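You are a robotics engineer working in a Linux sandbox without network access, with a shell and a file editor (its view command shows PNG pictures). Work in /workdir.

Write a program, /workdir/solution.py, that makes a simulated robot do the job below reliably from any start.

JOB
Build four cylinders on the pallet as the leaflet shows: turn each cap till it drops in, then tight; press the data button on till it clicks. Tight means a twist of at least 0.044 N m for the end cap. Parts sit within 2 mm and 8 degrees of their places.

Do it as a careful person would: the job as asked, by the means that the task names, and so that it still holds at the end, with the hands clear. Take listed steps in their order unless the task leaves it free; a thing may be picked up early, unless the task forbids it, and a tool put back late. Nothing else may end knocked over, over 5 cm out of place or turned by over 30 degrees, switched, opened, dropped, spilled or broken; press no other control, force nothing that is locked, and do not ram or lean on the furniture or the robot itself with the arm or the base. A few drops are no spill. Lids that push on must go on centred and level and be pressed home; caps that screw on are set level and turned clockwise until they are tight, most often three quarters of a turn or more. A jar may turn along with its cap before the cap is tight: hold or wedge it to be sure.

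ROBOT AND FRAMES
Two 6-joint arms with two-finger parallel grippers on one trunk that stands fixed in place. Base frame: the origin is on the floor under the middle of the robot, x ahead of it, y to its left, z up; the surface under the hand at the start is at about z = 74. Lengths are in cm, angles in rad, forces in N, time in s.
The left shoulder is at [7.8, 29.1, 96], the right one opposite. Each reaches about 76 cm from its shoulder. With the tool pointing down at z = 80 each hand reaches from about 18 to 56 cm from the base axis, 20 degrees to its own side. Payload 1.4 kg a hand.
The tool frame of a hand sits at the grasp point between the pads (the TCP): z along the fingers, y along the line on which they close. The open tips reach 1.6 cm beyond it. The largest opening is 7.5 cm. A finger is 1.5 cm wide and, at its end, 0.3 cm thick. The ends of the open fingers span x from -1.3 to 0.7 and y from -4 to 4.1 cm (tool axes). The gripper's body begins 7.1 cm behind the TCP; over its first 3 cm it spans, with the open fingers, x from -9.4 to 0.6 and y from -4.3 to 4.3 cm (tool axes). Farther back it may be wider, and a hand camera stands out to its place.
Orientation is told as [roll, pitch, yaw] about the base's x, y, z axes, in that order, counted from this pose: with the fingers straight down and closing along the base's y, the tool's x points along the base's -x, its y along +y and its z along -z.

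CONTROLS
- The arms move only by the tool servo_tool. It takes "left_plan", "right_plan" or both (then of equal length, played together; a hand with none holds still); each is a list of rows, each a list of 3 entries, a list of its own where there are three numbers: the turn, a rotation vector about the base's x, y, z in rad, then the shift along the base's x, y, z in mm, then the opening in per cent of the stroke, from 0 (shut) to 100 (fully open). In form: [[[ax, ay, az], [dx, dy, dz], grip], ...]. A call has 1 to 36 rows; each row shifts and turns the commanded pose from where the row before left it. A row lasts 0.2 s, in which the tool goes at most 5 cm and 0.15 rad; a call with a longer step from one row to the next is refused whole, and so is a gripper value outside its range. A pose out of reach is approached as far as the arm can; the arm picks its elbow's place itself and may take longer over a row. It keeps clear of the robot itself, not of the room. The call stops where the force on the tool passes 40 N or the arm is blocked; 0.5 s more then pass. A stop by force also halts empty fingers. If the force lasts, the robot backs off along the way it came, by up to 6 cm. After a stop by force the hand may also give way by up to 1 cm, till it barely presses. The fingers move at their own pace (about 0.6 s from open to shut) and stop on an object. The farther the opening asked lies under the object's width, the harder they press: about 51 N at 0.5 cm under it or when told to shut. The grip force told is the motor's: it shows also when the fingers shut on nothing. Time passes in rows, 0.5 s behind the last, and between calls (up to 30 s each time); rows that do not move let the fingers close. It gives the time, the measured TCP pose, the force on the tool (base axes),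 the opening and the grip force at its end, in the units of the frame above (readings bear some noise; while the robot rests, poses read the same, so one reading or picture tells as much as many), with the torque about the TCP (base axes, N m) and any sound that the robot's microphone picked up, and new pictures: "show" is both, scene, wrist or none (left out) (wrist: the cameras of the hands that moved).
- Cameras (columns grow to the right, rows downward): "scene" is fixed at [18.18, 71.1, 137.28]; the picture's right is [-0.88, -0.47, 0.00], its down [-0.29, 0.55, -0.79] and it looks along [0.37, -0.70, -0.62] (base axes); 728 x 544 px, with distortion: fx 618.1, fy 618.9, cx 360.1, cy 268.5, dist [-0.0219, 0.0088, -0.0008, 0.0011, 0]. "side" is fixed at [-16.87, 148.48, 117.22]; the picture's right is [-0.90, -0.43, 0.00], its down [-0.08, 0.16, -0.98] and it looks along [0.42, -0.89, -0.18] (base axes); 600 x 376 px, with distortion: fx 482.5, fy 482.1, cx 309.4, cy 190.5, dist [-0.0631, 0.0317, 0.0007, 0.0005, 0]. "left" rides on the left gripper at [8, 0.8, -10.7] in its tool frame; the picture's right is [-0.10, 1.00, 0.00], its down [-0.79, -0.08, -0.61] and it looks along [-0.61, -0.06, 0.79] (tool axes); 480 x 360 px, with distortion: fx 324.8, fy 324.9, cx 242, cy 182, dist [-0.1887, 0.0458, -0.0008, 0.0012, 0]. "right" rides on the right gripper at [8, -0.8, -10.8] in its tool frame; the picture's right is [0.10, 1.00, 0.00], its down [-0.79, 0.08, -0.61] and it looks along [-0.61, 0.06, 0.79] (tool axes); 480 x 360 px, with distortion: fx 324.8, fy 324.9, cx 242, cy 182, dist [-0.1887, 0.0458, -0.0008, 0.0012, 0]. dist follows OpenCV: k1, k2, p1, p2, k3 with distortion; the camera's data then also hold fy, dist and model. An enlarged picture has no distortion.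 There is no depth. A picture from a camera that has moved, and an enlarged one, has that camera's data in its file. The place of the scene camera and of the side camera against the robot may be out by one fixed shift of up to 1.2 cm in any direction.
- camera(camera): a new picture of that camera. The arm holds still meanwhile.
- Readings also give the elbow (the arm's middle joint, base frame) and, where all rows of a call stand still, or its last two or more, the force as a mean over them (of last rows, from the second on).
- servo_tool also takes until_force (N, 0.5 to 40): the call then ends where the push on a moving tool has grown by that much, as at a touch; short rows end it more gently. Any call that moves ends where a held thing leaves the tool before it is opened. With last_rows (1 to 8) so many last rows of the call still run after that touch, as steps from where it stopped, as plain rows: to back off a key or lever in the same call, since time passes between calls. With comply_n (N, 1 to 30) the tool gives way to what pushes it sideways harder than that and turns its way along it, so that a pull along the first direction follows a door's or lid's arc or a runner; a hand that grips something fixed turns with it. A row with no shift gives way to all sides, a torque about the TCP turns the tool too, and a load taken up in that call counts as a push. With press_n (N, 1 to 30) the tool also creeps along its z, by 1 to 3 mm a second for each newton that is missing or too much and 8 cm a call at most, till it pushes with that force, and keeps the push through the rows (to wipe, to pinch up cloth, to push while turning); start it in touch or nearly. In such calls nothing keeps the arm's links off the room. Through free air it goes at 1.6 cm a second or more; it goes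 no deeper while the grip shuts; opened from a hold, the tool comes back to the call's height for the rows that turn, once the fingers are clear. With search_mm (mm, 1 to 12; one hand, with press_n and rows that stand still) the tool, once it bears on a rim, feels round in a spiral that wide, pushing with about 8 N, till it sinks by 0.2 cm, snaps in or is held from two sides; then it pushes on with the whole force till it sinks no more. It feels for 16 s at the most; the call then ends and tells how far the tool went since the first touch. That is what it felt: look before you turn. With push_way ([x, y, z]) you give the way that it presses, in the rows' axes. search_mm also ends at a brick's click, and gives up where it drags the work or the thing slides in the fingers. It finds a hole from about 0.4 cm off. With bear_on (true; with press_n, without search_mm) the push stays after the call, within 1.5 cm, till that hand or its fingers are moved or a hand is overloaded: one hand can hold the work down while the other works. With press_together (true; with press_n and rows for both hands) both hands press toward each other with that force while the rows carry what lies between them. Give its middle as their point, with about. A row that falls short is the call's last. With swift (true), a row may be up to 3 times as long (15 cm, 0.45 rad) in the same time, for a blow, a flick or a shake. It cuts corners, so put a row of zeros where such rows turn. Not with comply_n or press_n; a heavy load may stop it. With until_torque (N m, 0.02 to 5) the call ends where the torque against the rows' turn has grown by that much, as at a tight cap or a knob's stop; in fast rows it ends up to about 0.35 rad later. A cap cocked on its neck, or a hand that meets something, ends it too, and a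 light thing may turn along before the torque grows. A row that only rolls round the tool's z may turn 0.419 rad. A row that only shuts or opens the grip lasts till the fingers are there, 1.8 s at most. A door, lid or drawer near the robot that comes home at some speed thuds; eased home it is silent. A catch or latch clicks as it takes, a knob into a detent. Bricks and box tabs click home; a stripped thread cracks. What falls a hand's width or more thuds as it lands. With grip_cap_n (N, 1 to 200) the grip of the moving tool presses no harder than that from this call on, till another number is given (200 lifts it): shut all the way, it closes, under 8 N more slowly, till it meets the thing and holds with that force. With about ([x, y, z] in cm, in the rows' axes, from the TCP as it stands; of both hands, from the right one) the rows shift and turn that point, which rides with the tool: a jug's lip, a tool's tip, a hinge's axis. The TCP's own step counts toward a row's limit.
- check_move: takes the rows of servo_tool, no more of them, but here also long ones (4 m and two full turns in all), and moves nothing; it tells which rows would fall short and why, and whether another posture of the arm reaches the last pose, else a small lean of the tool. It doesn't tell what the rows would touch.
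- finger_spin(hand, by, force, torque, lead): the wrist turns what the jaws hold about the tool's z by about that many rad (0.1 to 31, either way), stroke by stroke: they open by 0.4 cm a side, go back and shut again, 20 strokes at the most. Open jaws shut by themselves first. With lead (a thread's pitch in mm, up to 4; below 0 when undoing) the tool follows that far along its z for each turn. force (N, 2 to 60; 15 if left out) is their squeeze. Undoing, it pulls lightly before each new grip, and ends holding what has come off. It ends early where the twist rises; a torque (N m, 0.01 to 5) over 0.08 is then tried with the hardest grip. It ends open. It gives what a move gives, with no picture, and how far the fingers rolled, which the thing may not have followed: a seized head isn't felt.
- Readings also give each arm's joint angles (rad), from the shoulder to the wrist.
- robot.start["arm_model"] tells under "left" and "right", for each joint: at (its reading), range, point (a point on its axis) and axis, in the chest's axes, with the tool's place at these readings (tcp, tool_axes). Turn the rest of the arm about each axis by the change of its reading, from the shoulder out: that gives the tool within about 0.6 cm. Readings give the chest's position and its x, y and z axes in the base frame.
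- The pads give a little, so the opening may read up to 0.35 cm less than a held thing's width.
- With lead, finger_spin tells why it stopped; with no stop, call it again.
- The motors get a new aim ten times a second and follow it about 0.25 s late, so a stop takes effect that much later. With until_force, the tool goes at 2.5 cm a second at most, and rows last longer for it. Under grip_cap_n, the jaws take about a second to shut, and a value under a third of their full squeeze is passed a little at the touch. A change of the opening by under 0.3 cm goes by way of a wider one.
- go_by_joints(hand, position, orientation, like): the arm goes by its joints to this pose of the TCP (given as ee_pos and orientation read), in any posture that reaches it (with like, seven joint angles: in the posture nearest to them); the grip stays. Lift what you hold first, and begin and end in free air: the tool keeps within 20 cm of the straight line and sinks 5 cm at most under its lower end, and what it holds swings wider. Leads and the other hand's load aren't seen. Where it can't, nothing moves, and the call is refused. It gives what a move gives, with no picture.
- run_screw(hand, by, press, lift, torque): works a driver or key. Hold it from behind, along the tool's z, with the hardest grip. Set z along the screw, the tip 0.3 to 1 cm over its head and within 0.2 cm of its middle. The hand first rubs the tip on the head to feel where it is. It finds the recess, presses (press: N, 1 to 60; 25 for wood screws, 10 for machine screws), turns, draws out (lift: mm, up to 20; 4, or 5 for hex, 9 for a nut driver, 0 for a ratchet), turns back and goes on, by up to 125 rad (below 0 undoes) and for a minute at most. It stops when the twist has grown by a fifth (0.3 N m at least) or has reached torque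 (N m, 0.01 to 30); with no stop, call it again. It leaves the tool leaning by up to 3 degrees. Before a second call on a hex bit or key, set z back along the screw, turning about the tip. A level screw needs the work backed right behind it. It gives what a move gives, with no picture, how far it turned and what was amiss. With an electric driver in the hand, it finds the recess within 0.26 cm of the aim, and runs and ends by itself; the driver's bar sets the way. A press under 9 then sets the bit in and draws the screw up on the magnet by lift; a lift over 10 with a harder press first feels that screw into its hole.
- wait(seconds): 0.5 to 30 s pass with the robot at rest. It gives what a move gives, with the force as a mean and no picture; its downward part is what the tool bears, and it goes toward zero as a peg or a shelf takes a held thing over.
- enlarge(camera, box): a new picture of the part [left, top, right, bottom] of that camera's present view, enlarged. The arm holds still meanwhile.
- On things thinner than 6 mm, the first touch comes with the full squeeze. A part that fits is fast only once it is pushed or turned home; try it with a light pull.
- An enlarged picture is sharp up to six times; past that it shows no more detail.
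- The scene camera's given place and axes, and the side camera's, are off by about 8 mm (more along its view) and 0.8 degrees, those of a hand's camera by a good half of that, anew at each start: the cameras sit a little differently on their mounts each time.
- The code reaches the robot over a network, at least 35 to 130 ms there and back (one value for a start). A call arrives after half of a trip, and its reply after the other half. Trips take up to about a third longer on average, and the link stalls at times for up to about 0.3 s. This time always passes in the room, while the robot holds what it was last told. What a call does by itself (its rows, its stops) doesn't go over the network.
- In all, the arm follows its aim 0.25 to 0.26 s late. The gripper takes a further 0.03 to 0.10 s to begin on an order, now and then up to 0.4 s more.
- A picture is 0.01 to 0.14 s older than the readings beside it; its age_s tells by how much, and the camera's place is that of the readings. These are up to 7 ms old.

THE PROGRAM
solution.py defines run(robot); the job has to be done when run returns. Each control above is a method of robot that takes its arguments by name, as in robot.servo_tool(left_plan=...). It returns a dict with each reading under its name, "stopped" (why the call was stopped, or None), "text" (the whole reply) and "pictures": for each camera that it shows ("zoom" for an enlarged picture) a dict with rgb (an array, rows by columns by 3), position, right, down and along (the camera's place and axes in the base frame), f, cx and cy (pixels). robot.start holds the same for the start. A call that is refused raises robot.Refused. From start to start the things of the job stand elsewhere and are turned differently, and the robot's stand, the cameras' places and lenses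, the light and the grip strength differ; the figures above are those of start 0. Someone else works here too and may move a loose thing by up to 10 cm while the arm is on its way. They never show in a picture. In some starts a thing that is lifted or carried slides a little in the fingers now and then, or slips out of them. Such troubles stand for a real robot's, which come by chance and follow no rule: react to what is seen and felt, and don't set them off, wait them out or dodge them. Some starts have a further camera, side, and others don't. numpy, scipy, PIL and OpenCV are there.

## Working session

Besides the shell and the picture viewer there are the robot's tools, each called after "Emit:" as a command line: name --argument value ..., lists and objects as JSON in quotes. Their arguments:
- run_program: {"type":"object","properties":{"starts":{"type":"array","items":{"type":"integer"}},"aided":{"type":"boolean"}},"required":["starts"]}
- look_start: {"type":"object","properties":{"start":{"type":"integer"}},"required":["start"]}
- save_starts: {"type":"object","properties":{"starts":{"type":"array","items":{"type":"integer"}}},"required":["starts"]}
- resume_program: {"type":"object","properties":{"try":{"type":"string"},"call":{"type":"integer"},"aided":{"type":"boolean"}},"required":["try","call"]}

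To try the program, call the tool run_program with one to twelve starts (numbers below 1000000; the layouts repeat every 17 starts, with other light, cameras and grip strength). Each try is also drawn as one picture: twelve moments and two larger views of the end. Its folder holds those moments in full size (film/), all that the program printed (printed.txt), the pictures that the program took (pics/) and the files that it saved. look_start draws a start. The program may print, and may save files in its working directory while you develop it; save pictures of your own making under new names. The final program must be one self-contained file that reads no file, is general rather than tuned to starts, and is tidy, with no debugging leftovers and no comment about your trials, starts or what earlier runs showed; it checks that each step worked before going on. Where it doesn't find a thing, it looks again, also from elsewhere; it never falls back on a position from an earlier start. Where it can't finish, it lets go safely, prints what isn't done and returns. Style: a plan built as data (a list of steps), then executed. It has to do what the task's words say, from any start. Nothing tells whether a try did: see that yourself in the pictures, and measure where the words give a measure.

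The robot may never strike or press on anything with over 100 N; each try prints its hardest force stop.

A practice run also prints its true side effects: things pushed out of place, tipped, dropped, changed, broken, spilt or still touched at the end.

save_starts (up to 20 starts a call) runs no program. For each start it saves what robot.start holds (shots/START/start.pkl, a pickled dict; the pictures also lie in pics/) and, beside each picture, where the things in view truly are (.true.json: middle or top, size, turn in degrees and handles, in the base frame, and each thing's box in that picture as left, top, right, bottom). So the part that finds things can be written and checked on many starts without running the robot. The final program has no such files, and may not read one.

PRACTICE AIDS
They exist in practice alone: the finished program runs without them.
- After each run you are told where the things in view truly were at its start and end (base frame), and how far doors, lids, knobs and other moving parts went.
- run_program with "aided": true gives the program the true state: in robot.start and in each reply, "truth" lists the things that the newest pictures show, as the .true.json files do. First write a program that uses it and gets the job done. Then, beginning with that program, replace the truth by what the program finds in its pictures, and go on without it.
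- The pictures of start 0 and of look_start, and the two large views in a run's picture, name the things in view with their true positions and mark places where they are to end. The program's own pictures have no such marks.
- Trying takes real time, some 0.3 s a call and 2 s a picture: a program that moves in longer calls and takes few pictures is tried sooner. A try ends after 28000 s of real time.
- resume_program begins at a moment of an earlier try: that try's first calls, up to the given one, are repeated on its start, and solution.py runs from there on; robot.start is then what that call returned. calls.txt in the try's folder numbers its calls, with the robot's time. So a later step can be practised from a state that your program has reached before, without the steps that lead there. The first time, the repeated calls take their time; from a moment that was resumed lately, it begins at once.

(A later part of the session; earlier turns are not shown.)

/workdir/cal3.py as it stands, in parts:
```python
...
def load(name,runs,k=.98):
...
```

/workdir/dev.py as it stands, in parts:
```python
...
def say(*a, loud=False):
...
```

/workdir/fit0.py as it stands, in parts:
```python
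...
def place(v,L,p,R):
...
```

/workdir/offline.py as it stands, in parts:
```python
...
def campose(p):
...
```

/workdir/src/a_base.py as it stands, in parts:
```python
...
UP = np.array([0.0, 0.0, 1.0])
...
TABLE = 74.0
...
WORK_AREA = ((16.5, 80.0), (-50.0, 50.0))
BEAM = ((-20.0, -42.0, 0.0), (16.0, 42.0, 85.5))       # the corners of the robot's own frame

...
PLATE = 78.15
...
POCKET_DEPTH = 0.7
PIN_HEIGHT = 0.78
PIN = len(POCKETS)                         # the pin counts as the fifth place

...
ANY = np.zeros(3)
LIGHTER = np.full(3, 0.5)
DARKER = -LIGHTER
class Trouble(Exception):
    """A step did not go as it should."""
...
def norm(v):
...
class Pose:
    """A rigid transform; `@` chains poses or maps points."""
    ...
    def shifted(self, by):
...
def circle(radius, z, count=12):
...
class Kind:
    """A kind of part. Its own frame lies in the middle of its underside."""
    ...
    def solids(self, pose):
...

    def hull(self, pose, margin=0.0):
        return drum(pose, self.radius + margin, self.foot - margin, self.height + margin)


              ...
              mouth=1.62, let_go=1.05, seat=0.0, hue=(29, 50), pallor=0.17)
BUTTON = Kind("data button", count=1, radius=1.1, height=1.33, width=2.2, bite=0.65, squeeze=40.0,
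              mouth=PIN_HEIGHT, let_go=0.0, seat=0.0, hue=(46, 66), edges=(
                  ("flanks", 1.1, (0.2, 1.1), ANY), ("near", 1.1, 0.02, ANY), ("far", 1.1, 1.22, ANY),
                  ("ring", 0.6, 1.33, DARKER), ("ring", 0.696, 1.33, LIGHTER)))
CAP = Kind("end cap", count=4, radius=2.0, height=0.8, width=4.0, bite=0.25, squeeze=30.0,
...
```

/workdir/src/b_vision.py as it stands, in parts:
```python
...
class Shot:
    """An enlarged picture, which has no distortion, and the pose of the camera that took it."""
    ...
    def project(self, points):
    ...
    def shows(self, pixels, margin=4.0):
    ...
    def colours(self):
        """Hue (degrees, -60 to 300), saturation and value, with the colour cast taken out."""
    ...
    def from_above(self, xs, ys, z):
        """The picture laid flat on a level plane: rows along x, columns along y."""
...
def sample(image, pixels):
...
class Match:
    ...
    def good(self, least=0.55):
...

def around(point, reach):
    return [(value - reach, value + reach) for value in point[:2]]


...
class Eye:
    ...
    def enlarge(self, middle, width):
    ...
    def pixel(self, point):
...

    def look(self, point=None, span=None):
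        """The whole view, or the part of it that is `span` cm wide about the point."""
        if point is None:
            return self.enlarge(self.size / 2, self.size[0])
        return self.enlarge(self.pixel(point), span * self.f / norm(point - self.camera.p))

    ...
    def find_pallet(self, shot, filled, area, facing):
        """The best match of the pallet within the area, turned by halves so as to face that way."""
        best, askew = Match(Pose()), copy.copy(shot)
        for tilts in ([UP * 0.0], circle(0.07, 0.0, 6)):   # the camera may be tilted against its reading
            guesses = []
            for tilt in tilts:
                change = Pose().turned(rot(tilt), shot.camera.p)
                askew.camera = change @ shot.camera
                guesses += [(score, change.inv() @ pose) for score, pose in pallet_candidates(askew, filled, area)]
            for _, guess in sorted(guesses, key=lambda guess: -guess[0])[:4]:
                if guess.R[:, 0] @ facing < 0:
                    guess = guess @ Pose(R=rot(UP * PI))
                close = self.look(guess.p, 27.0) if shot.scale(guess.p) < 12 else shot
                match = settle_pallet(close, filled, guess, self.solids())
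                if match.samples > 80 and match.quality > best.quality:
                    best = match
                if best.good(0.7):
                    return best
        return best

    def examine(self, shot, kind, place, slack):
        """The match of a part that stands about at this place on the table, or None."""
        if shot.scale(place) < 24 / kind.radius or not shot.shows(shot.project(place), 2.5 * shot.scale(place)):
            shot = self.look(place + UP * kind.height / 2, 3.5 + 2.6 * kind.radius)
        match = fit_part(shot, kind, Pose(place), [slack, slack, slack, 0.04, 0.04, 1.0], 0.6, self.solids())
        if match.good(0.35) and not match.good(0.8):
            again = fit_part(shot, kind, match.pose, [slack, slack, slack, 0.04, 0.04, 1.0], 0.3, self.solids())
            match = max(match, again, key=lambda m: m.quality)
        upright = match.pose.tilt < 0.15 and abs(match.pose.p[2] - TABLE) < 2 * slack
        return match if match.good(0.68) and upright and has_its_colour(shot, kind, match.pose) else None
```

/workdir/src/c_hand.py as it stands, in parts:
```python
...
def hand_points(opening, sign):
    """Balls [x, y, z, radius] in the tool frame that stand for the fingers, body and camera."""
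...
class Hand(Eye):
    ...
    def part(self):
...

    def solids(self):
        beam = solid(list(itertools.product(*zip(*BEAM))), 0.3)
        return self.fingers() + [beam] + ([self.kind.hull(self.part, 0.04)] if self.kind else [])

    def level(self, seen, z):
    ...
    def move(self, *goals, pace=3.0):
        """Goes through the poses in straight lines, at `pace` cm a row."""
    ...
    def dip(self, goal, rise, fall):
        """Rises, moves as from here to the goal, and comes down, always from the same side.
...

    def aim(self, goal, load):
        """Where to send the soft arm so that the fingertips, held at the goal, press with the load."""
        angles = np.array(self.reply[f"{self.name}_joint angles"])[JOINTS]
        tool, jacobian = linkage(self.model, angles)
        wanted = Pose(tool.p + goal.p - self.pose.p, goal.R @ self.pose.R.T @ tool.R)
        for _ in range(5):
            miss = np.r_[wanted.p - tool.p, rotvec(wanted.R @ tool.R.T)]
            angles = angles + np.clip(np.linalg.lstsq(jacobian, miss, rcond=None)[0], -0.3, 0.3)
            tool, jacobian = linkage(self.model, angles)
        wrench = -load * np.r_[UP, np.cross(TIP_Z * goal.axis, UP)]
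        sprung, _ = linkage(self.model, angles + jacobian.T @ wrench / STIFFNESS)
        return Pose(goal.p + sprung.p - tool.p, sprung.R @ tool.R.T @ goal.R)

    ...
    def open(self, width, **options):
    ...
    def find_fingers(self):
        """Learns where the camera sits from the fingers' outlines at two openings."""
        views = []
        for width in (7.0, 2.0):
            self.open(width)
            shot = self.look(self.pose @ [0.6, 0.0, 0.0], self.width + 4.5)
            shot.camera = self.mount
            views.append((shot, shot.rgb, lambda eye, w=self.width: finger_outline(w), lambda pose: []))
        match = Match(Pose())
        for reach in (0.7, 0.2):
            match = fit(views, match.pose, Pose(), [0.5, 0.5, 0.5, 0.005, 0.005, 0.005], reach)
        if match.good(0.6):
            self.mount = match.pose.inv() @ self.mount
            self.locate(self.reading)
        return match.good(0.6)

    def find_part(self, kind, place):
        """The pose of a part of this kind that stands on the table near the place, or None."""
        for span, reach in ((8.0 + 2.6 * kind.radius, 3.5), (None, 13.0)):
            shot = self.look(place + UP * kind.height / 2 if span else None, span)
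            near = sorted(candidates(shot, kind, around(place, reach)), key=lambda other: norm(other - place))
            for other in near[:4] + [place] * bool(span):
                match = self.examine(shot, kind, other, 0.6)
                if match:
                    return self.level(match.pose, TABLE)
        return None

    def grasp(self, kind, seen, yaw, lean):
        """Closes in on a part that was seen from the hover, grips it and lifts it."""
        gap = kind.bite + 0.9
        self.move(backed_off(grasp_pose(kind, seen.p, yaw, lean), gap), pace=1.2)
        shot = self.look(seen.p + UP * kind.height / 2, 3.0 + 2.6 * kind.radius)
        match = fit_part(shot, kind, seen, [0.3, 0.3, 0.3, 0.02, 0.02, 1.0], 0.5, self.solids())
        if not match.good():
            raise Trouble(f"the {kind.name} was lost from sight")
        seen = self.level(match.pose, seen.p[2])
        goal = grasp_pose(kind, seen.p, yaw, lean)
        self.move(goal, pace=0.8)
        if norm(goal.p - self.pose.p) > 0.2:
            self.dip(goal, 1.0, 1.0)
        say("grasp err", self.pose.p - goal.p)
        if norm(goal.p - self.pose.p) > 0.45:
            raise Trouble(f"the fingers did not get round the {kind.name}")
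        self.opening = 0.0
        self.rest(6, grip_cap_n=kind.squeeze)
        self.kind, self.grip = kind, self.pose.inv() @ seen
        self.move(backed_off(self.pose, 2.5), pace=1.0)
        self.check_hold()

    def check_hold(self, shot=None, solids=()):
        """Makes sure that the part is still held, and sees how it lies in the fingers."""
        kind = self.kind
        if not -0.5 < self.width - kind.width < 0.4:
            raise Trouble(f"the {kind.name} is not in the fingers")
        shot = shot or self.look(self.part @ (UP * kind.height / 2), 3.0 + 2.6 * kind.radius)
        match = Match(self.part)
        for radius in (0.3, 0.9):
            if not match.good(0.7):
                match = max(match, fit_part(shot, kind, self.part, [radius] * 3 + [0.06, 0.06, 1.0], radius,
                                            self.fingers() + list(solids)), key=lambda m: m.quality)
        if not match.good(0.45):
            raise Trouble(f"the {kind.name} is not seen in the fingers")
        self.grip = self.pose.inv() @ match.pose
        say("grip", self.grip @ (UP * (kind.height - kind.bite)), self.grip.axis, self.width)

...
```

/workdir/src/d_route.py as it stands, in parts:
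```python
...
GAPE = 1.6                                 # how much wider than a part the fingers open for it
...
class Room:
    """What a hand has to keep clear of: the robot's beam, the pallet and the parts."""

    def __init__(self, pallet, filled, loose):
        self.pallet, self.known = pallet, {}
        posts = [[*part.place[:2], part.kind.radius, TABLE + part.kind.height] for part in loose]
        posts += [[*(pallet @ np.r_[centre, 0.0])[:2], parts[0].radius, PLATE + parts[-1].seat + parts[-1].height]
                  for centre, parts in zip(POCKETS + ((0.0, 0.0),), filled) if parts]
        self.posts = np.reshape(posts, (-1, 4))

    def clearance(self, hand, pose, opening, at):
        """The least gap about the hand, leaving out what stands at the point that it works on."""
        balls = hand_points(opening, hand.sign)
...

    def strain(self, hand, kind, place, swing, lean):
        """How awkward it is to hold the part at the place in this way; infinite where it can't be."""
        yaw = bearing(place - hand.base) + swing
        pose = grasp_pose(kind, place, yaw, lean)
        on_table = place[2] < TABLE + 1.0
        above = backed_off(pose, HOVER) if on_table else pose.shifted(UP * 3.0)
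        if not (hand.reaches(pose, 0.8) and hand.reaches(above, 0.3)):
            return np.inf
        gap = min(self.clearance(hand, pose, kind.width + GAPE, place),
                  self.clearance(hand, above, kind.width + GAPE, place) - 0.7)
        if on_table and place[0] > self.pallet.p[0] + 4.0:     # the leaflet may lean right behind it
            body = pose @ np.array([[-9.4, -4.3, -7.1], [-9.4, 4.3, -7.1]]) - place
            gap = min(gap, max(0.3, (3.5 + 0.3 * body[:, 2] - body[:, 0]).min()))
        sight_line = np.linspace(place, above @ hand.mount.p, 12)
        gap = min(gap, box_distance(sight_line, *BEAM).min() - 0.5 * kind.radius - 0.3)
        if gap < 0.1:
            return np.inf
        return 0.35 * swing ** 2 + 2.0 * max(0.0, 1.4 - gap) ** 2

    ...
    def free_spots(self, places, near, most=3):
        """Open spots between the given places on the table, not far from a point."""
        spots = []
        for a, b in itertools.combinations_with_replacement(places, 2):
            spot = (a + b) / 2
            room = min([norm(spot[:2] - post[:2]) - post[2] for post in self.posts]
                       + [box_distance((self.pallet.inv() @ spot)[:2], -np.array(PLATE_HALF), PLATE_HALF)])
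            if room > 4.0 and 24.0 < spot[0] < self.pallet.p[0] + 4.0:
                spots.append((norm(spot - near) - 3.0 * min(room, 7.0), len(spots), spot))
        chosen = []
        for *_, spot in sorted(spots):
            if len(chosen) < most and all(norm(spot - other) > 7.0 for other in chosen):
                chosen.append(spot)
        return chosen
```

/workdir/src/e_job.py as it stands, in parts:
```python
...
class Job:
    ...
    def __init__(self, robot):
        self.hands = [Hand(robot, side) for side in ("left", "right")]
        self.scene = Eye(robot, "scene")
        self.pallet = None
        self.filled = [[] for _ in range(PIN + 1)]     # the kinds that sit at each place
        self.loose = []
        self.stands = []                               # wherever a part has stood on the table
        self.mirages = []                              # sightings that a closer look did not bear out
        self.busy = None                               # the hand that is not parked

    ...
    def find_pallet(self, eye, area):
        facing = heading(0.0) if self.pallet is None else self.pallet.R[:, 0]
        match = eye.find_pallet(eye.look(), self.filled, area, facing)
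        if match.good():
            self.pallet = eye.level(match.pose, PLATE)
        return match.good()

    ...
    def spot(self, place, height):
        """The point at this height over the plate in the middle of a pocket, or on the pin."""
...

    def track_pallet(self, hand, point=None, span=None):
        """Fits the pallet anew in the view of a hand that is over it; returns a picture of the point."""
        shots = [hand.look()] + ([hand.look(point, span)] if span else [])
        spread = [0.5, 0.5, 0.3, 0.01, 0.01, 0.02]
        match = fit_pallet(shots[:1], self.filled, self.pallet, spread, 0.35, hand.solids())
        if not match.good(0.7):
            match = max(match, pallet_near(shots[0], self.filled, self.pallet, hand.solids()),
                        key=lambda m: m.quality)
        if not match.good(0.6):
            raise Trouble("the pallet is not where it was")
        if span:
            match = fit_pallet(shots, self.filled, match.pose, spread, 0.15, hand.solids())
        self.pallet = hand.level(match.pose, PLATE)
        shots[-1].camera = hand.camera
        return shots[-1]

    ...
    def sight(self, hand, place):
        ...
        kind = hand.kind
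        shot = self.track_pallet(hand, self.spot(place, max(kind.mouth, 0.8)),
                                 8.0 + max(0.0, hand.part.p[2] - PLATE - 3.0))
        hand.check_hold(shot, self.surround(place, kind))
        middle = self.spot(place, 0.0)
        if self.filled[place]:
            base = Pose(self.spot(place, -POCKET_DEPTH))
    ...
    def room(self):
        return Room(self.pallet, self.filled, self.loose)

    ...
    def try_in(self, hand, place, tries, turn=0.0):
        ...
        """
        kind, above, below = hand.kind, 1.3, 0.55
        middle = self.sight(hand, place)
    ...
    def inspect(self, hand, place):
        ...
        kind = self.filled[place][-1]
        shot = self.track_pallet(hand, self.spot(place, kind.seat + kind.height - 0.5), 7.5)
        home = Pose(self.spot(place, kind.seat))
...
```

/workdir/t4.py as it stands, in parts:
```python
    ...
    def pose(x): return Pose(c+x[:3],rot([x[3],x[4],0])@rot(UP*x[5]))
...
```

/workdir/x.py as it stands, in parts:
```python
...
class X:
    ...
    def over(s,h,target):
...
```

```bash
cd /workdir; grep -n heard runs/030_start1/log.txt | cut -c1-250; sed -n '/STEP 6/,$p' runs/030_start1/log.txt | cut -c1-200; echo; sed -n '/STEP 1/,$p' runs/030_start3/log.txt | cut -c1-300;  sed -n '/STEP 1/,/peck/p' runs/030_start1/log.txt | grep -v "fit\|level" | cut -c1-200
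```

```text
138:[88 72s]     r 2 d [0.0,0.0,-0.45] w [0.0,0.0,0.0] -> [39.2,2.37,80.37] F [-0.5,0.4,2.2] T [0.1,-0.04,0.02] g 2.1 36.2  heard: snap
[225 232s] STEP 6 large piston at pocket 1
[226 237s]     l 16 d [-0.55,19.89,-0.46] w [0.13,0.14,0.38] -> [34.08,15.13,83.59] F [0.0,-0.5,1.7] T [0.02,0.08,0.02] g 2.4 0.1  
[227 237s]   fit 227 large piston [35.48,15.24,73.23] moved [0.76,-0.35,-0.77] tilt [-0.2,-1.0] q 0.99 81
[227 237s]   level l q [0.471,0.227,0.0,2.166,0.452,1.539,-0.003] skew [-0.37,4.49,0.24] sag -0.04 T
[228 239s]     l 5 d [1.03,0.15,-4.86] w [0.03,0.01,0.0] -> [34.97,15.23,78.59] F [-2.3,0.7,1.1] T [0.01,0.07,0.05] g 2.4 0.1  
[229 239s]   fit 229 large piston [35.47,15.07,74.03] moved [0.02,-0.0,0.03] tilt [-0.1,-0.1] q 0.98 81
[229 239s]   level l q [0.464,0.391,0.0,2.185,0.291,1.553,-0.009] skew [-0.24,4.52,0.21] sag -0.07 T
[230 240s]     l 2 d [0.29,-0.06,-1.45] w [0.0,-0.01,-0.0] -> [35.3,15.07,77.13] F [-0.1,0.0,3.2] T [0.02,0.05,0.0] g 2.4 0.2  
[230 240s] grasp err [-0.03,-0.06,-0.04]
[231 243s]     l 6 d [0.0,0.0,0.0] w [0.0,0.0,0.0] -> [35.32,15.32,76.96] F [-0.7,0.2,0.7] T [0.0,0.02,-0.01] g 0.66 31.0 {'grip_cap_n': 15.0} 
[232 244s]     l 3 d [-0.22,0.11,2.49] w [0.0,0.0,0.0] -> [34.93,15.52,79.09] F [-0.3,0.4,-1.6] T [-0.03,-0.05,0.01] g 0.66 30.2  
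[233 244s]   fit 233 large piston [35.17,15.41,76.17] moved [0.08,0.16,0.03] tilt [0.2,-0.8] q 1.0 51
[233 244s] grip [0.04,-0.01,1.38] [-0.2,-0.0,-0.98] 0.66
[234 247s]     l 11 d [6.05,-8.87,5.84] w [-0.01,-0.0,-0.1] -> [41.31,6.56,85.67] F [0.3,0.5,0.8] T [0.05,0.05,-0.02] g 0.66 31.3  
[235 247s]   fit 235 pallet [38.0,0.93,78.21] moved [0.08,0.09,0.06] yaw 1.22 tilt [0.1,0.1] q 0.38 337
[235 247s]   fit 235 pallet [38.53,0.94,78.31] moved [-0.07,0.08,0.16] yaw 1.26 tilt [0.5,0.2] q 0.9 340
[235 247s]   fit 235 pallet [38.53,0.94,78.31] moved [-0.0,0.0,0.0] yaw 1.26 tilt [0.5,0.2] q 0.9 340
[235 247s]   fit 235 pallet [38.53,0.94,78.31] moved [-0.0,-0.0,-0.0] yaw 1.26 tilt [0.5,0.2] q 0.9 340
[235 247s]   level l q [0.581,0.557,0.0,1.595,0.7,1.56,-0.002] skew [-0.73,4.21,0.33] sag -0.18 P
[237 247s]   fit 236 pallet [38.61,0.99,78.16] moved [0.0,0.02,0.01] yaw 1.29 tilt [-0.0,0.0] q 0.89 338
[237 247s]   fit 236 pallet [38.61,1.01,78.19] moved [-0.0,0.01,0.02] yaw 1.29 tilt [-0.1,-0.0] q 0.88 420
[237 247s]   level l q [0.581,0.557,0.0,1.595,0.7,1.56,-0.002] skew [-0.63,4.3,0.31] sag -0.23 P
[237 247s]   fit 237 large piston [41.61,6.36,82.48] moved [0.06,-0.05,-0.09] tilt [-1.2,1.6] q 0.91 22
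[237 247s]   fit 237 large piston [41.62,6.36,82.48] moved [0.06,-0.05,-0.1] tilt [-1.3,1.7] q 0.91 22
[237 247s] TROUBLE 6 large piston at pocket 1 the large piston is not seen in the fingers
[237 247s] SNAP 6
[237 247s] real 286.45 cpu 35.65

[98 54s] STEP 1 data button on the pin
[99 61s]     r 23 d [32.42,12.28,-19.53] w [0.06,-0.16,-0.06] -> [59.95,-7.37,80.61] F [-1.3,-0.5,1.9] T [-0.03,0.15,-0.03] g 3.8 0.0  
[100 61s]   fit 100 data button [62.31,-8.1,74.21] moved [-0.36,-0.11,0.21] tilt [-0.7,-0.2] q 0.97 109
[100 61s]   level r q [0.4,1.185,0.0,0.7,0.789,1.58,0.0] skew [-0.22,-1.36,0.07] sag 0.47 T
[101 62s]     r 4 d [1.52,-1.18,-3.34] w [0.0,-0.01,0.0] -> [61.26,-8.59,77.24] F [-5.4,-2.6,0.4] T [-0.02,0.05,-0.02] g 3.8 0.0  
[102 62s]   fit 102 data button [62.22,-8.15,74.05] moved [-0.01,-0.03,0.05] tilt [0.0,0.2] q 0.92 109
[102 62s]   level r q [0.37,1.286,0.0,0.634,0.757,1.569,-0.021] skew [-0.41,-1.46,0.17] sag 0.42 T
[103 64s]     r 2 d [0.54,0.28,-1.44] w [0.0,-0.01,0.01] -> [62.11,-8.28,75.77] F [9.8,5.0,-1.3] T [-0.07,0.14,-0.06] g 3.8 0.2  
[104 66s]     r 6 d [-0.36,-0.05,0.04] w [-0.0,0.01,-0.0] -> [61.9,-8.26,76.41] F [-1.8,-0.3,0.1] T [-0.03,0.02,0.0] g 3.8 0.0  
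[104 66s] grasp err [0.15,0.07,0.6]
[104 66s] TROUBLE 1 data button on the pin the fingers did not get round the data button
[104 66s] SNAP 1
[104 66s] real 108.81 cpu 24.39
[45 12s] STEP 1 data button on the pin
[46 30s]     r 13 d [-2.37,16.19,-18.81] w [0.1,0.67,0.29] -> [19.98,-23.6,81.33] F [0.4,0.7,2.1] T [-0.02,0.11,0.01] g 3.78 0.1  
[48 31s]     r 4 d [-0.63,1.39,-3.45] w [0.03,0.02,-0.0] -> [19.23,-22.44,77.82] F [-3.4,-0.4,2.1] T [-0.03,-0.06,0.08] g 3.78 0.1  
[50 32s]     r 2 d [-0.17,0.28,-1.4] w [0.01,0.0,0.0] -> [19.13,-22.17,76.42] F [0.1,-1.3,0.3] T [-0.02,0.02,0.03] g 3.78 0.0  
[50 32s] grasp err [0.07,-0.05,-0.0]
[51 35s]     r 6 d [0.0,0.0,0.0] w [0.0,0.0,0.0] -> [19.02,-22.05,76.4] F [-0.3,-0.4,0.7] T [-0.02,-0.03,-0.01] g 2.06 36.6 {'grip_cap_n': 40.0} 
[52 36s]     r 3 d [0.62,-0.0,2.42] w [0.0,0.0,0.0] -> [19.55,-21.99,78.51] F [1.0,0.7,-1.8] T [0.05,-0.06,-0.04] g 2.06 36.3  
[53 36s] grip [-0.34,0.0,1.59] [0.49,-0.01,-0.87] 2.06
[54 40s]     r 15 d [16.23,-8.08,2.72] w [-0.0,-0.01,-0.23] -> [36.03,-30.22,81.71] F [-5.8,1.2,1.2] T [-0.03,0.07,0.03] g 2.06 36.0  
[55 40s] grip [-0.35,-0.0,1.59] [0.49,-0.0,-0.87] 2.06
[56 41s]     r 5 d [-1.45,0.43,-4.1] w [0.0,0.01,-0.0] -> [34.48,-29.84,77.64] F [0.1,0.6,-0.3] T [-0.02,0.03,0.01] g 2.06 36.6  
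[57 42s]     r 2 d [0.08,0.1,-1.5] w [0.0,0.01,0.0] -> [34.47,-29.71,76.36] F [-5.5,0.4,3.3] T [-0.04,-0.62,-0.14] g 2.06 36.3  
[58 44s]     r 4 d [0.0,0.0,0.0] w [0.0,0.0,0.0] -> [34.44,-29.7,76.47] F [-3.1,-0.0,2.4] T [-0.04,-0.31,-0.05] g 3.07 0.0  
[59 45s]     r 4 d [1.26,-0.29,4.83] w [0.0,0.0,0.0] -> [35.62,-29.95,80.38] F [0.1,-0.3,-1.5] T [-0.1,-0.03,0.01] g 3.07 0.0  
[61 47s]     r 6 d [-2.05,-0.11,1.01] w [-0.04,-0.67,0.25] -> [33.72,-29.97,81.68] F [3.6,-0.8,-0.7] T [-0.01,0.08,-0.04] g 3.78 0.0  
[63 48s]     r 4 d [0.31,0.3,-4.09] w [-0.06,-0.06,0.0] -> [34.09,-29.73,77.8] F [4.4,0.7,-0.4] T [-0.08,0.09,-0.05] g 3.78 0.2  
[65 50s]     r 3 d [0.06,-0.04,-1.68] w [-0.01,0.01,-0.01] -> [34.27,-29.72,76.17] F [0.3,-1.0,1.6] T [0.04,0.09,0.01] g 3.78 0.0  
[65 50s] grasp err [0.14,-0.07,0.06]
[66 52s]     r 6 d [0.0,0.0,0.0] w [0.0,0.0,0.0] -> [34.21,-29.7,76.02] F [-1.1,-0.4,0.6] T [0.01,0.02,0.0] g 2.1 35.8 {'grip_cap_n': 40.0} 
[67 53s]     r 3 d [-0.25,0.01,2.49] w [0.0,0.0,0.0] -> [33.7,-29.73,78.25] F [0.6,-0.9,-2.5] T [-0.01,-0.07,0.01] g 2.1 36.6  
[68 53s] grip [0.27,-0.0,1.55] [-0.2,-0.0,-0.98] 2.1
[69 58s]     r 19 d [4.12,30.84,5.61] w [0.01,-0.01,0.76] -> [38.0,1.1,84.38] F [2.0,2.4,0.2] T [-0.06,0.07,-0.03] g 2.1 36.1  
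[72 58s] grip [0.27,-0.0,1.56] [-0.2,-0.0,-0.98] 2.1
[73 61s]     r 9 d [1.15,1.46,-2.74] w [-0.0,0.0,-0.0] -> [39.09,2.64,81.73] F [0.4,0.6,0.8] T [-0.01,0.03,-0.05] g 2.1 36.6  
[75 61s] grip [0.27,-0.01,1.56] [-0.2,-0.0,-0.98] 2.1
[75 61s] hover data button [-0.1,0.2,0.69] [-0.04,-0.45]
[76 63s]     r 6 d [0.11,-0.18,-1.24] w [-0.01,0.0,-0.0] -> [39.11,2.55,80.95] F [0.0,0.3,2.2] T [0.1,0.06,0.01] g 2.1 35.7  
[78 63s] grip [0.27,-0.0,1.55] [-0.2,-0.0,-0.98] 2.1
[78 63s] peck data button [-0.08,0.1,-0.06] [0.02,-0.05] 
```

```bash
cd /workdir; cat top.py | head -40; ls view | head -50 | tr '\n' ' '
```

```text
import sys; from offline import *; from mont import mont
ims=[]
for n in map(int,sys.argv[1:]):
    p=pickle.load(open(f'shots/{n}/start.pkl','rb'))['pictures']['scene']; s=Shot(p,campose(p))
    xs=np.arange(85,10,-.2); ys=np.arange(60,-60,-.2); im,ok=s.from_above(xs,ys,74.); im=(im*ok[...,None]).astype(np.uint8)[:,:,::-1].copy()
    for g in glob.glob(f'shots/{n}/pics/*.true.json'):
        d=json.load(open(g)); d=d['things'] if isinstance(d,dict) else d
        for t in d: cv2.circle(im,(int((60-t['centre'][1])*5),int((85-t['centre'][0])*5)),int(max(t['size'][:2])*2.5)+1,(255,0,255),1)
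    cv2.putText(im,str(n),(5,20),0,.7,(0,255,255),2); ims.append(im)
mont(ims,'view/a.png',2)
a.png b.png c0.png c00.png c01.png c1.png c10.png c11.png c190a.png c190b.png c2.png c239a.png c239b.png c3.png g_brass.png g_button.png g_cap.png g_green.png g_orange.png g_red.png m.png sc0.png sc12.png sc4.png sc8.png 
```

```bash
cd /workdir; cat > top2.py <<'EOF'
import sys; from offline import *
ims=[]
for n in range(17):
    p=pickle.load(open(f'shots/{n}/start.pkl','rb'))['pictures']['scene']; s=Shot(p,campose(p))
    xs=np.arange(85,10,-.4); ys=np.arange(64,-64,-.4); im,ok=s.from_above(xs,ys,74.); im=(im*ok[...,None]).astype(np.uint8)[:,:,::-1].copy()
    for g in glob.glob(f'shots/{n}/pics/*.true.json'):
        d=json.load(open(g)); d=d['things'] if isinstance(d,dict) else d
        for t in d: cv2.circle(im,(int((64-t['centre'][1])*2.5),int((85-t['centre'][0])*2.5)),int(max(t['size'][:2])*1.25)+1,(255,0,255),1)
    cv2.putText(im,str(n),(5,20),0,.6,(0,255,255),2); ims.append(im)
ims=ims[:16]
cv2.imwrite('view/a.png',np.vstack([np.hstack(ims[i:i+4]) for i in range(0,16,4)]))
EOF
python3 top2.py
```

```text
(no output)
```

View /workdir/view/a.png

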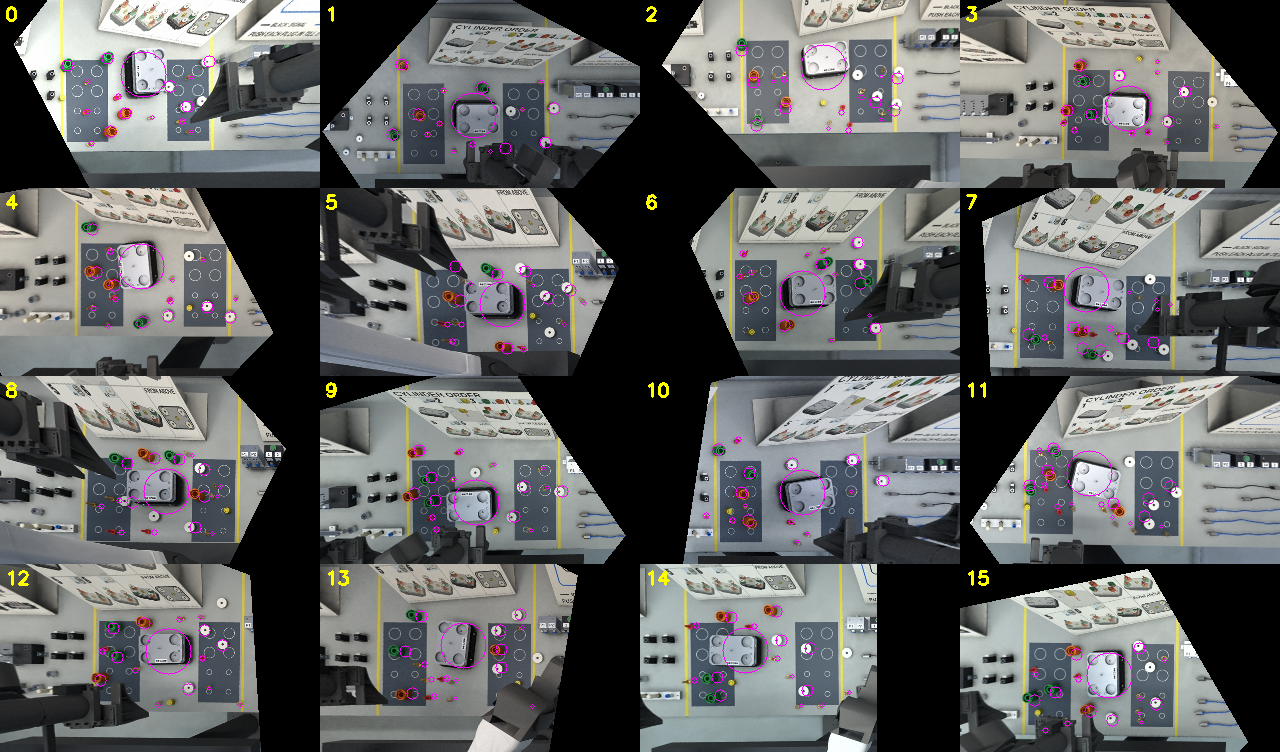

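```bash
cd /workdir; python3 - <<'EOF'
p='src/a_base.py'; s=open(p).read()
s=s.replace("PIN_HEIGHT = 0.78\n","")
s=s.replace('''BUTTON = Kind("data button", count=1, radius=1.1, height=1.33, width=2.2, bite=0.65, squeeze=40.0,
              mouth=PIN_HEIGHT, let_go=0.0, seat=0.0, hue=(46, 66), edges=(
                  ("flanks", 1.1, (0.2, 1.1), ANY), ("near", 1.1, 0.02, ANY), ("far", 1.1, 1.22, ANY),
                  ("ring", 0.6, 1.33, DARKER), ("ring", 0.696, 1.33, LIGHTER)))''','''BUTTON = Kind("data button", count=1, radius=1.11, height=1.34, width=2.2, bite=0.65, squeeze=40.0,
              mouth=0.62, let_go=0.0, seat=0.0, hue=(46, 66), edges=(
                  ("flanks", 1.108, (0.2, 1.1), ANY), ("near", 1.108, 0.02, ANY), ("far", 1.108, 1.23, ANY),
                  ("ring", 0.604, 1.34, DARKER), ("ring", 0.701, 1.34, LIGHTER)))''')
s=s.replace('''BEAM = (''','''STATION = 30.0                             # from the middle of the work place to either yellow tape
BEAM = (''')
open(p,'w').write(s)

p='src/b_vision.py'; s=open(p).read()
s=s.replace('''def around(point, reach):''','''def station_middle(shot, pallet):
    """The y midway between the two yellow tapes; the pallet's, if they do not show."""
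    xs, ys = pallet.p[0] + np.arange(-15.0, 15.0, 0.5), pallet.p[1] + np.arange(-45.0, 45.0, 0.25)
    pixels = shot.project(np.stack(np.broadcast_arrays(xs[:, None], ys[None, :], TABLE), -1))
    hue, saturation, _ = (sample(tone, pixels) for tone in shot.colours())
    yellow = ((np.abs(hue - 56) < 12) & (saturation > 0.35) & shot.shows(pixels)).mean(0)
    yellow, apart = gaussian_filter1d(yellow, 2.0), int(2 * STATION / 0.25)
    both = yellow[:-apart] + yellow[apart:]
    return float(ys[both.argmax()] + STATION if both.max() > 0.25 else pallet.p[1])


def around(point, reach):''')
a=s.index('    def look(self, point=None'); b=s.index('    def solids(self):\n        """What of the robot')
s=s[:a]+'''    def look(self, *balls):
        """The whole view, or the part of it that holds these (middle, radius) balls."""
        if not balls:
            return self.enlarge(self.size / 2, self.size[0])
        corners = np.array([self.pixel(middle) + side * radius * self.f / norm(middle - self.camera.p)
                            for middle, radius in balls for side in (1, -1)])
        return self.enlarge((corners.min(0) + corners.max(0)) / 2,
                            (np.ptp(corners, axis=0) / self.size).max() * self.size[0])

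'''+s[b:]
s=s.replace("self.look(guess.p, 27.0)","self.look((guess.p, 10.0))")
s=s.replace("self.look(place + UP * kind.height / 2, 3.5 + 2.6 * kind.radius)","self.look(kind.ball(place, 0.7))")
open(p,'w').write(s)

p='src/a_base.py'; s=open(p).read()
s=s.replace('''    def hull(self, pose, margin=0.0):''','''    def ball(self, place, margin):
        """A ball about the part as it stands at the place."""
        return place + UP * self.height / 2, np.hypot(self.radius, self.height / 2) + margin

    def hull(self, pose, margin=0.0):''')
open(p,'w').write(s)

p='src/c_hand.py'; s=open(p).read()
s=s.replace("self.look(self.pose @ [0.6, 0.0, 0.0], self.width + 4.5)","self.look((self.pose @ [0.6, 0.0, 0.0], 0.375 * self.width + 1.7))")
s=s.replace('''        for span, reach in ((8.0 + 2.6 * kind.radius, 3.5), (None, 13.0)):
            shot = self.look(place + UP * kind.height / 2 if span else None, span)
''','''        for balls, reach in (([kind.ball(place, 2.5)], 3.5), ([], 13.0)):
            shot = self.look(*balls)
''').replace("[place] * bool(span)","[place] * len(balls)")
s=s.replace("self.look(seen.p + UP * kind.height / 2, 3.0 + 2.6 * kind.radius)","self.look(kind.ball(seen.p, 0.6))")
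s=s.replace("self.look(self.part @ (UP * kind.height / 2), 3.0 + 2.6 * kind.radius)","self.look(kind.ball(self.part.p, 0.6))")
s=s.replace('''        self.move(goal, pace=0.8)
        if norm(goal.p - self.pose.p) > 0.2:
            self.dip(goal, 1.0, 1.0)
        say("grasp err", self.pose.p - goal.p)
        if norm(goal.p - self.pose.p) > 0.45:
            raise Trouble(f"the fingers did not get round the {kind.name}")
''','''        if not self.settle(goal):
            raise Trouble(f"the fingers did not get round the {kind.name}")
''')
s=s.replace('''    def aim(self, goal, load):''','''    def settle(self, goal):
        """Comes down to a pose that is near, and puts right what the soft joints leave over."""
        self.move(goal, pace=0.8)
        for slack in (0.2, 0.25, 0.3, 0.35, 0.4):
            off = self.pose.p - goal.p
            say("grasp err", off)
            if norm(off[:2]) > slack or off[2] < -0.7 * slack:
                self.dip(goal, 1.8, 1.6)
            elif off[2] > 0.5 * slack:
                self.move(self.pose.shifted(-UP * min(off[2], 0.6)), pace=0.4)
            else:
                return True
        return False

    def aim(self, goal, load):''')
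open(p,'w').write(s)

p='src/d_route.py'; s=open(p).read()
s=s.replace('''    """What a hand has to keep clear of: the robot's beam, the pallet and the parts."""

    def __init__(self, pallet, filled, loose):
        self.pallet, self.known = pallet, {}''','''    """What a hand has to keep clear of: the robot, the pallet, the parts and the next work places."""

    def __init__(self, middle, pallet, filled, loose):
        self.middle, self.pallet, self.known = middle, pallet, {}''')
s=s.replace('''    def strain(self, hand''','''    def trespass(self, hand, pose, opening):
        """How much of the hand is low beyond the tapes, where other people's things stand."""
        balls = hand_points(opening, hand.sign)
        points = pose @ balls[:, :3]
        depth = np.minimum(np.abs(points[:, 1] - self.middle) - STATION - 0.5, TABLE + 7.5 - points[:, 2])
        return float((depth + balls[:, 3]).clip(0.0, 2.0).mean())

    def strain(self, hand''')
s=s.replace('''        return 0.35 * swing ** 2 + 2.0 * max(0.0, 1.4 - gap) ** 2''','''        return (0.35 * swing ** 2 + 2.0 * max(0.0, 1.4 - gap) ** 2
                + 4.0 * self.trespass(hand, pose, kind.width + GAPE))''')
s=s.replace("if room > 4.0 and 24.0 < spot[0] < self.pallet.p[0] + 4.0:","if room > 4.0 and 24.0 < spot[0] < self.pallet.p[0] + 4.0 and abs(spot[1] - self.middle) < 23.0:")
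open(p,'w').write(s)

p='src/e_job.py'; s=open(p).read()
s=s.replace('''        self.pallet = None
''','''        self.pallet, self.middle = None, None          # the pallet's pose; the y of the work place
''',1)
s=s.replace('''        match = eye.find_pallet(eye.look(), self.filled, area, facing)
        if match.good():
            self.pallet = eye.level(match.pose, PLATE)
''','''        shot = eye.look()
        match = eye.find_pallet(shot, self.filled, area, facing)
        if match.good():
            self.pallet, shot.camera = eye.level(match.pose, PLATE), eye.camera
            if self.middle is None:
                self.middle = station_middle(shot, self.pallet)
''')
s=s.replace("Room(self.pallet,","Room(self.middle, self.pallet,")
s=s.replace('''    def track_pallet(self, hand, point=None, span=None):
        """Fits the pallet anew in the view of a hand that is over it; returns a picture of the point."""
        shots = [hand.look()] + ([hand.look(point, span)] if span else [])''','''    def track_pallet(self, hand, *balls):
        """Fits the pallet anew in the view of a hand that is over it; returns a picture of the balls."""
        shots = [hand.look()] + ([hand.look(*balls)] if balls else [])''').replace("        if span:\n","        if balls:\n")
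s=s.replace('''        shot = self.track_pallet(hand, self.spot(place, max(kind.mouth, 0.8)),
                                 8.0 + max(0.0, hand.part.p[2] - PLATE - 3.0))
''','''        shot = self.track_pallet(hand, (self.spot(place, 0.8), 2.8), kind.ball(hand.part.p, 0.5))
''')
s=s.replace("self.track_pallet(hand, self.spot(place, kind.seat + kind.height - 0.5), 7.5)","self.track_pallet(hand, (self.spot(place, 1.1), 2.9))")
s=s.replace("hand.kind, 1.3, 0.55","hand.kind, 1.6, 0.55")
open(p,'w').write(s)
EOF
cat > t10.py <<'EOF'
exec(open('offline.py').read())
for n in range(17):
    p=pickle.load(open(f'shots/{n}/start.pkl','rb'))['pictures']['scene']; s=Shot(p,campose(p))
    d=json.load(open(glob.glob(f'shots/{n}/pics/*scene.true.json')[0])); d=d['things'] if isinstance(d,dict) else d
    c=[t['centre'] for t in d if 'pallet' in t['name']][0]; m=station_middle(s,Pose(c)); ys=[t['centre'][1]-m for t in d]
    print(n,c[:2],round(m,1),round(min(ys),1),round(max(ys),1))
EOF
python3 t10.py
```

```text
0 [55.2, 6.6] 9.4 -29.2 27.5
1 [38.8, 2.5] 3.0 -32.7 32.1
2 [58.0, -9.3] -7.3 -31.6 30.6
3 [41.6, -3.3] -6.8 -32.2 29.5
4 [53.7, 7.3] 3.6 -33.9 23.6
5 [38.3, -8.9] -6.9 -34.8 19.9
6 [42.9, -1.1] -2.1 -28.0 26.2
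7 [44.4, 13.4] 11.6 -31.6 27.8
8 [38.8, -2.5] -1.2 -22.8 24.8
9 [34.6, 1.5] -1.2 -31.6 27.6
10 [38.5, -1.0] 4.0 -37.2 33.6
11 [46.2, 12.3] 5.6 -25.7 30.8
12 [50.2, -3.4] -3.1 -29.0 27.0
13 [52.6, 6.5] 10.8 -31.6 19.1
14 [50.4, 21.9] 13.6 -33.2 28.8
15 [40.3, 4.1] 7.9 -25.8 26.4
16 [48.8, -7.5] -6.0 -31.4 34.2
```

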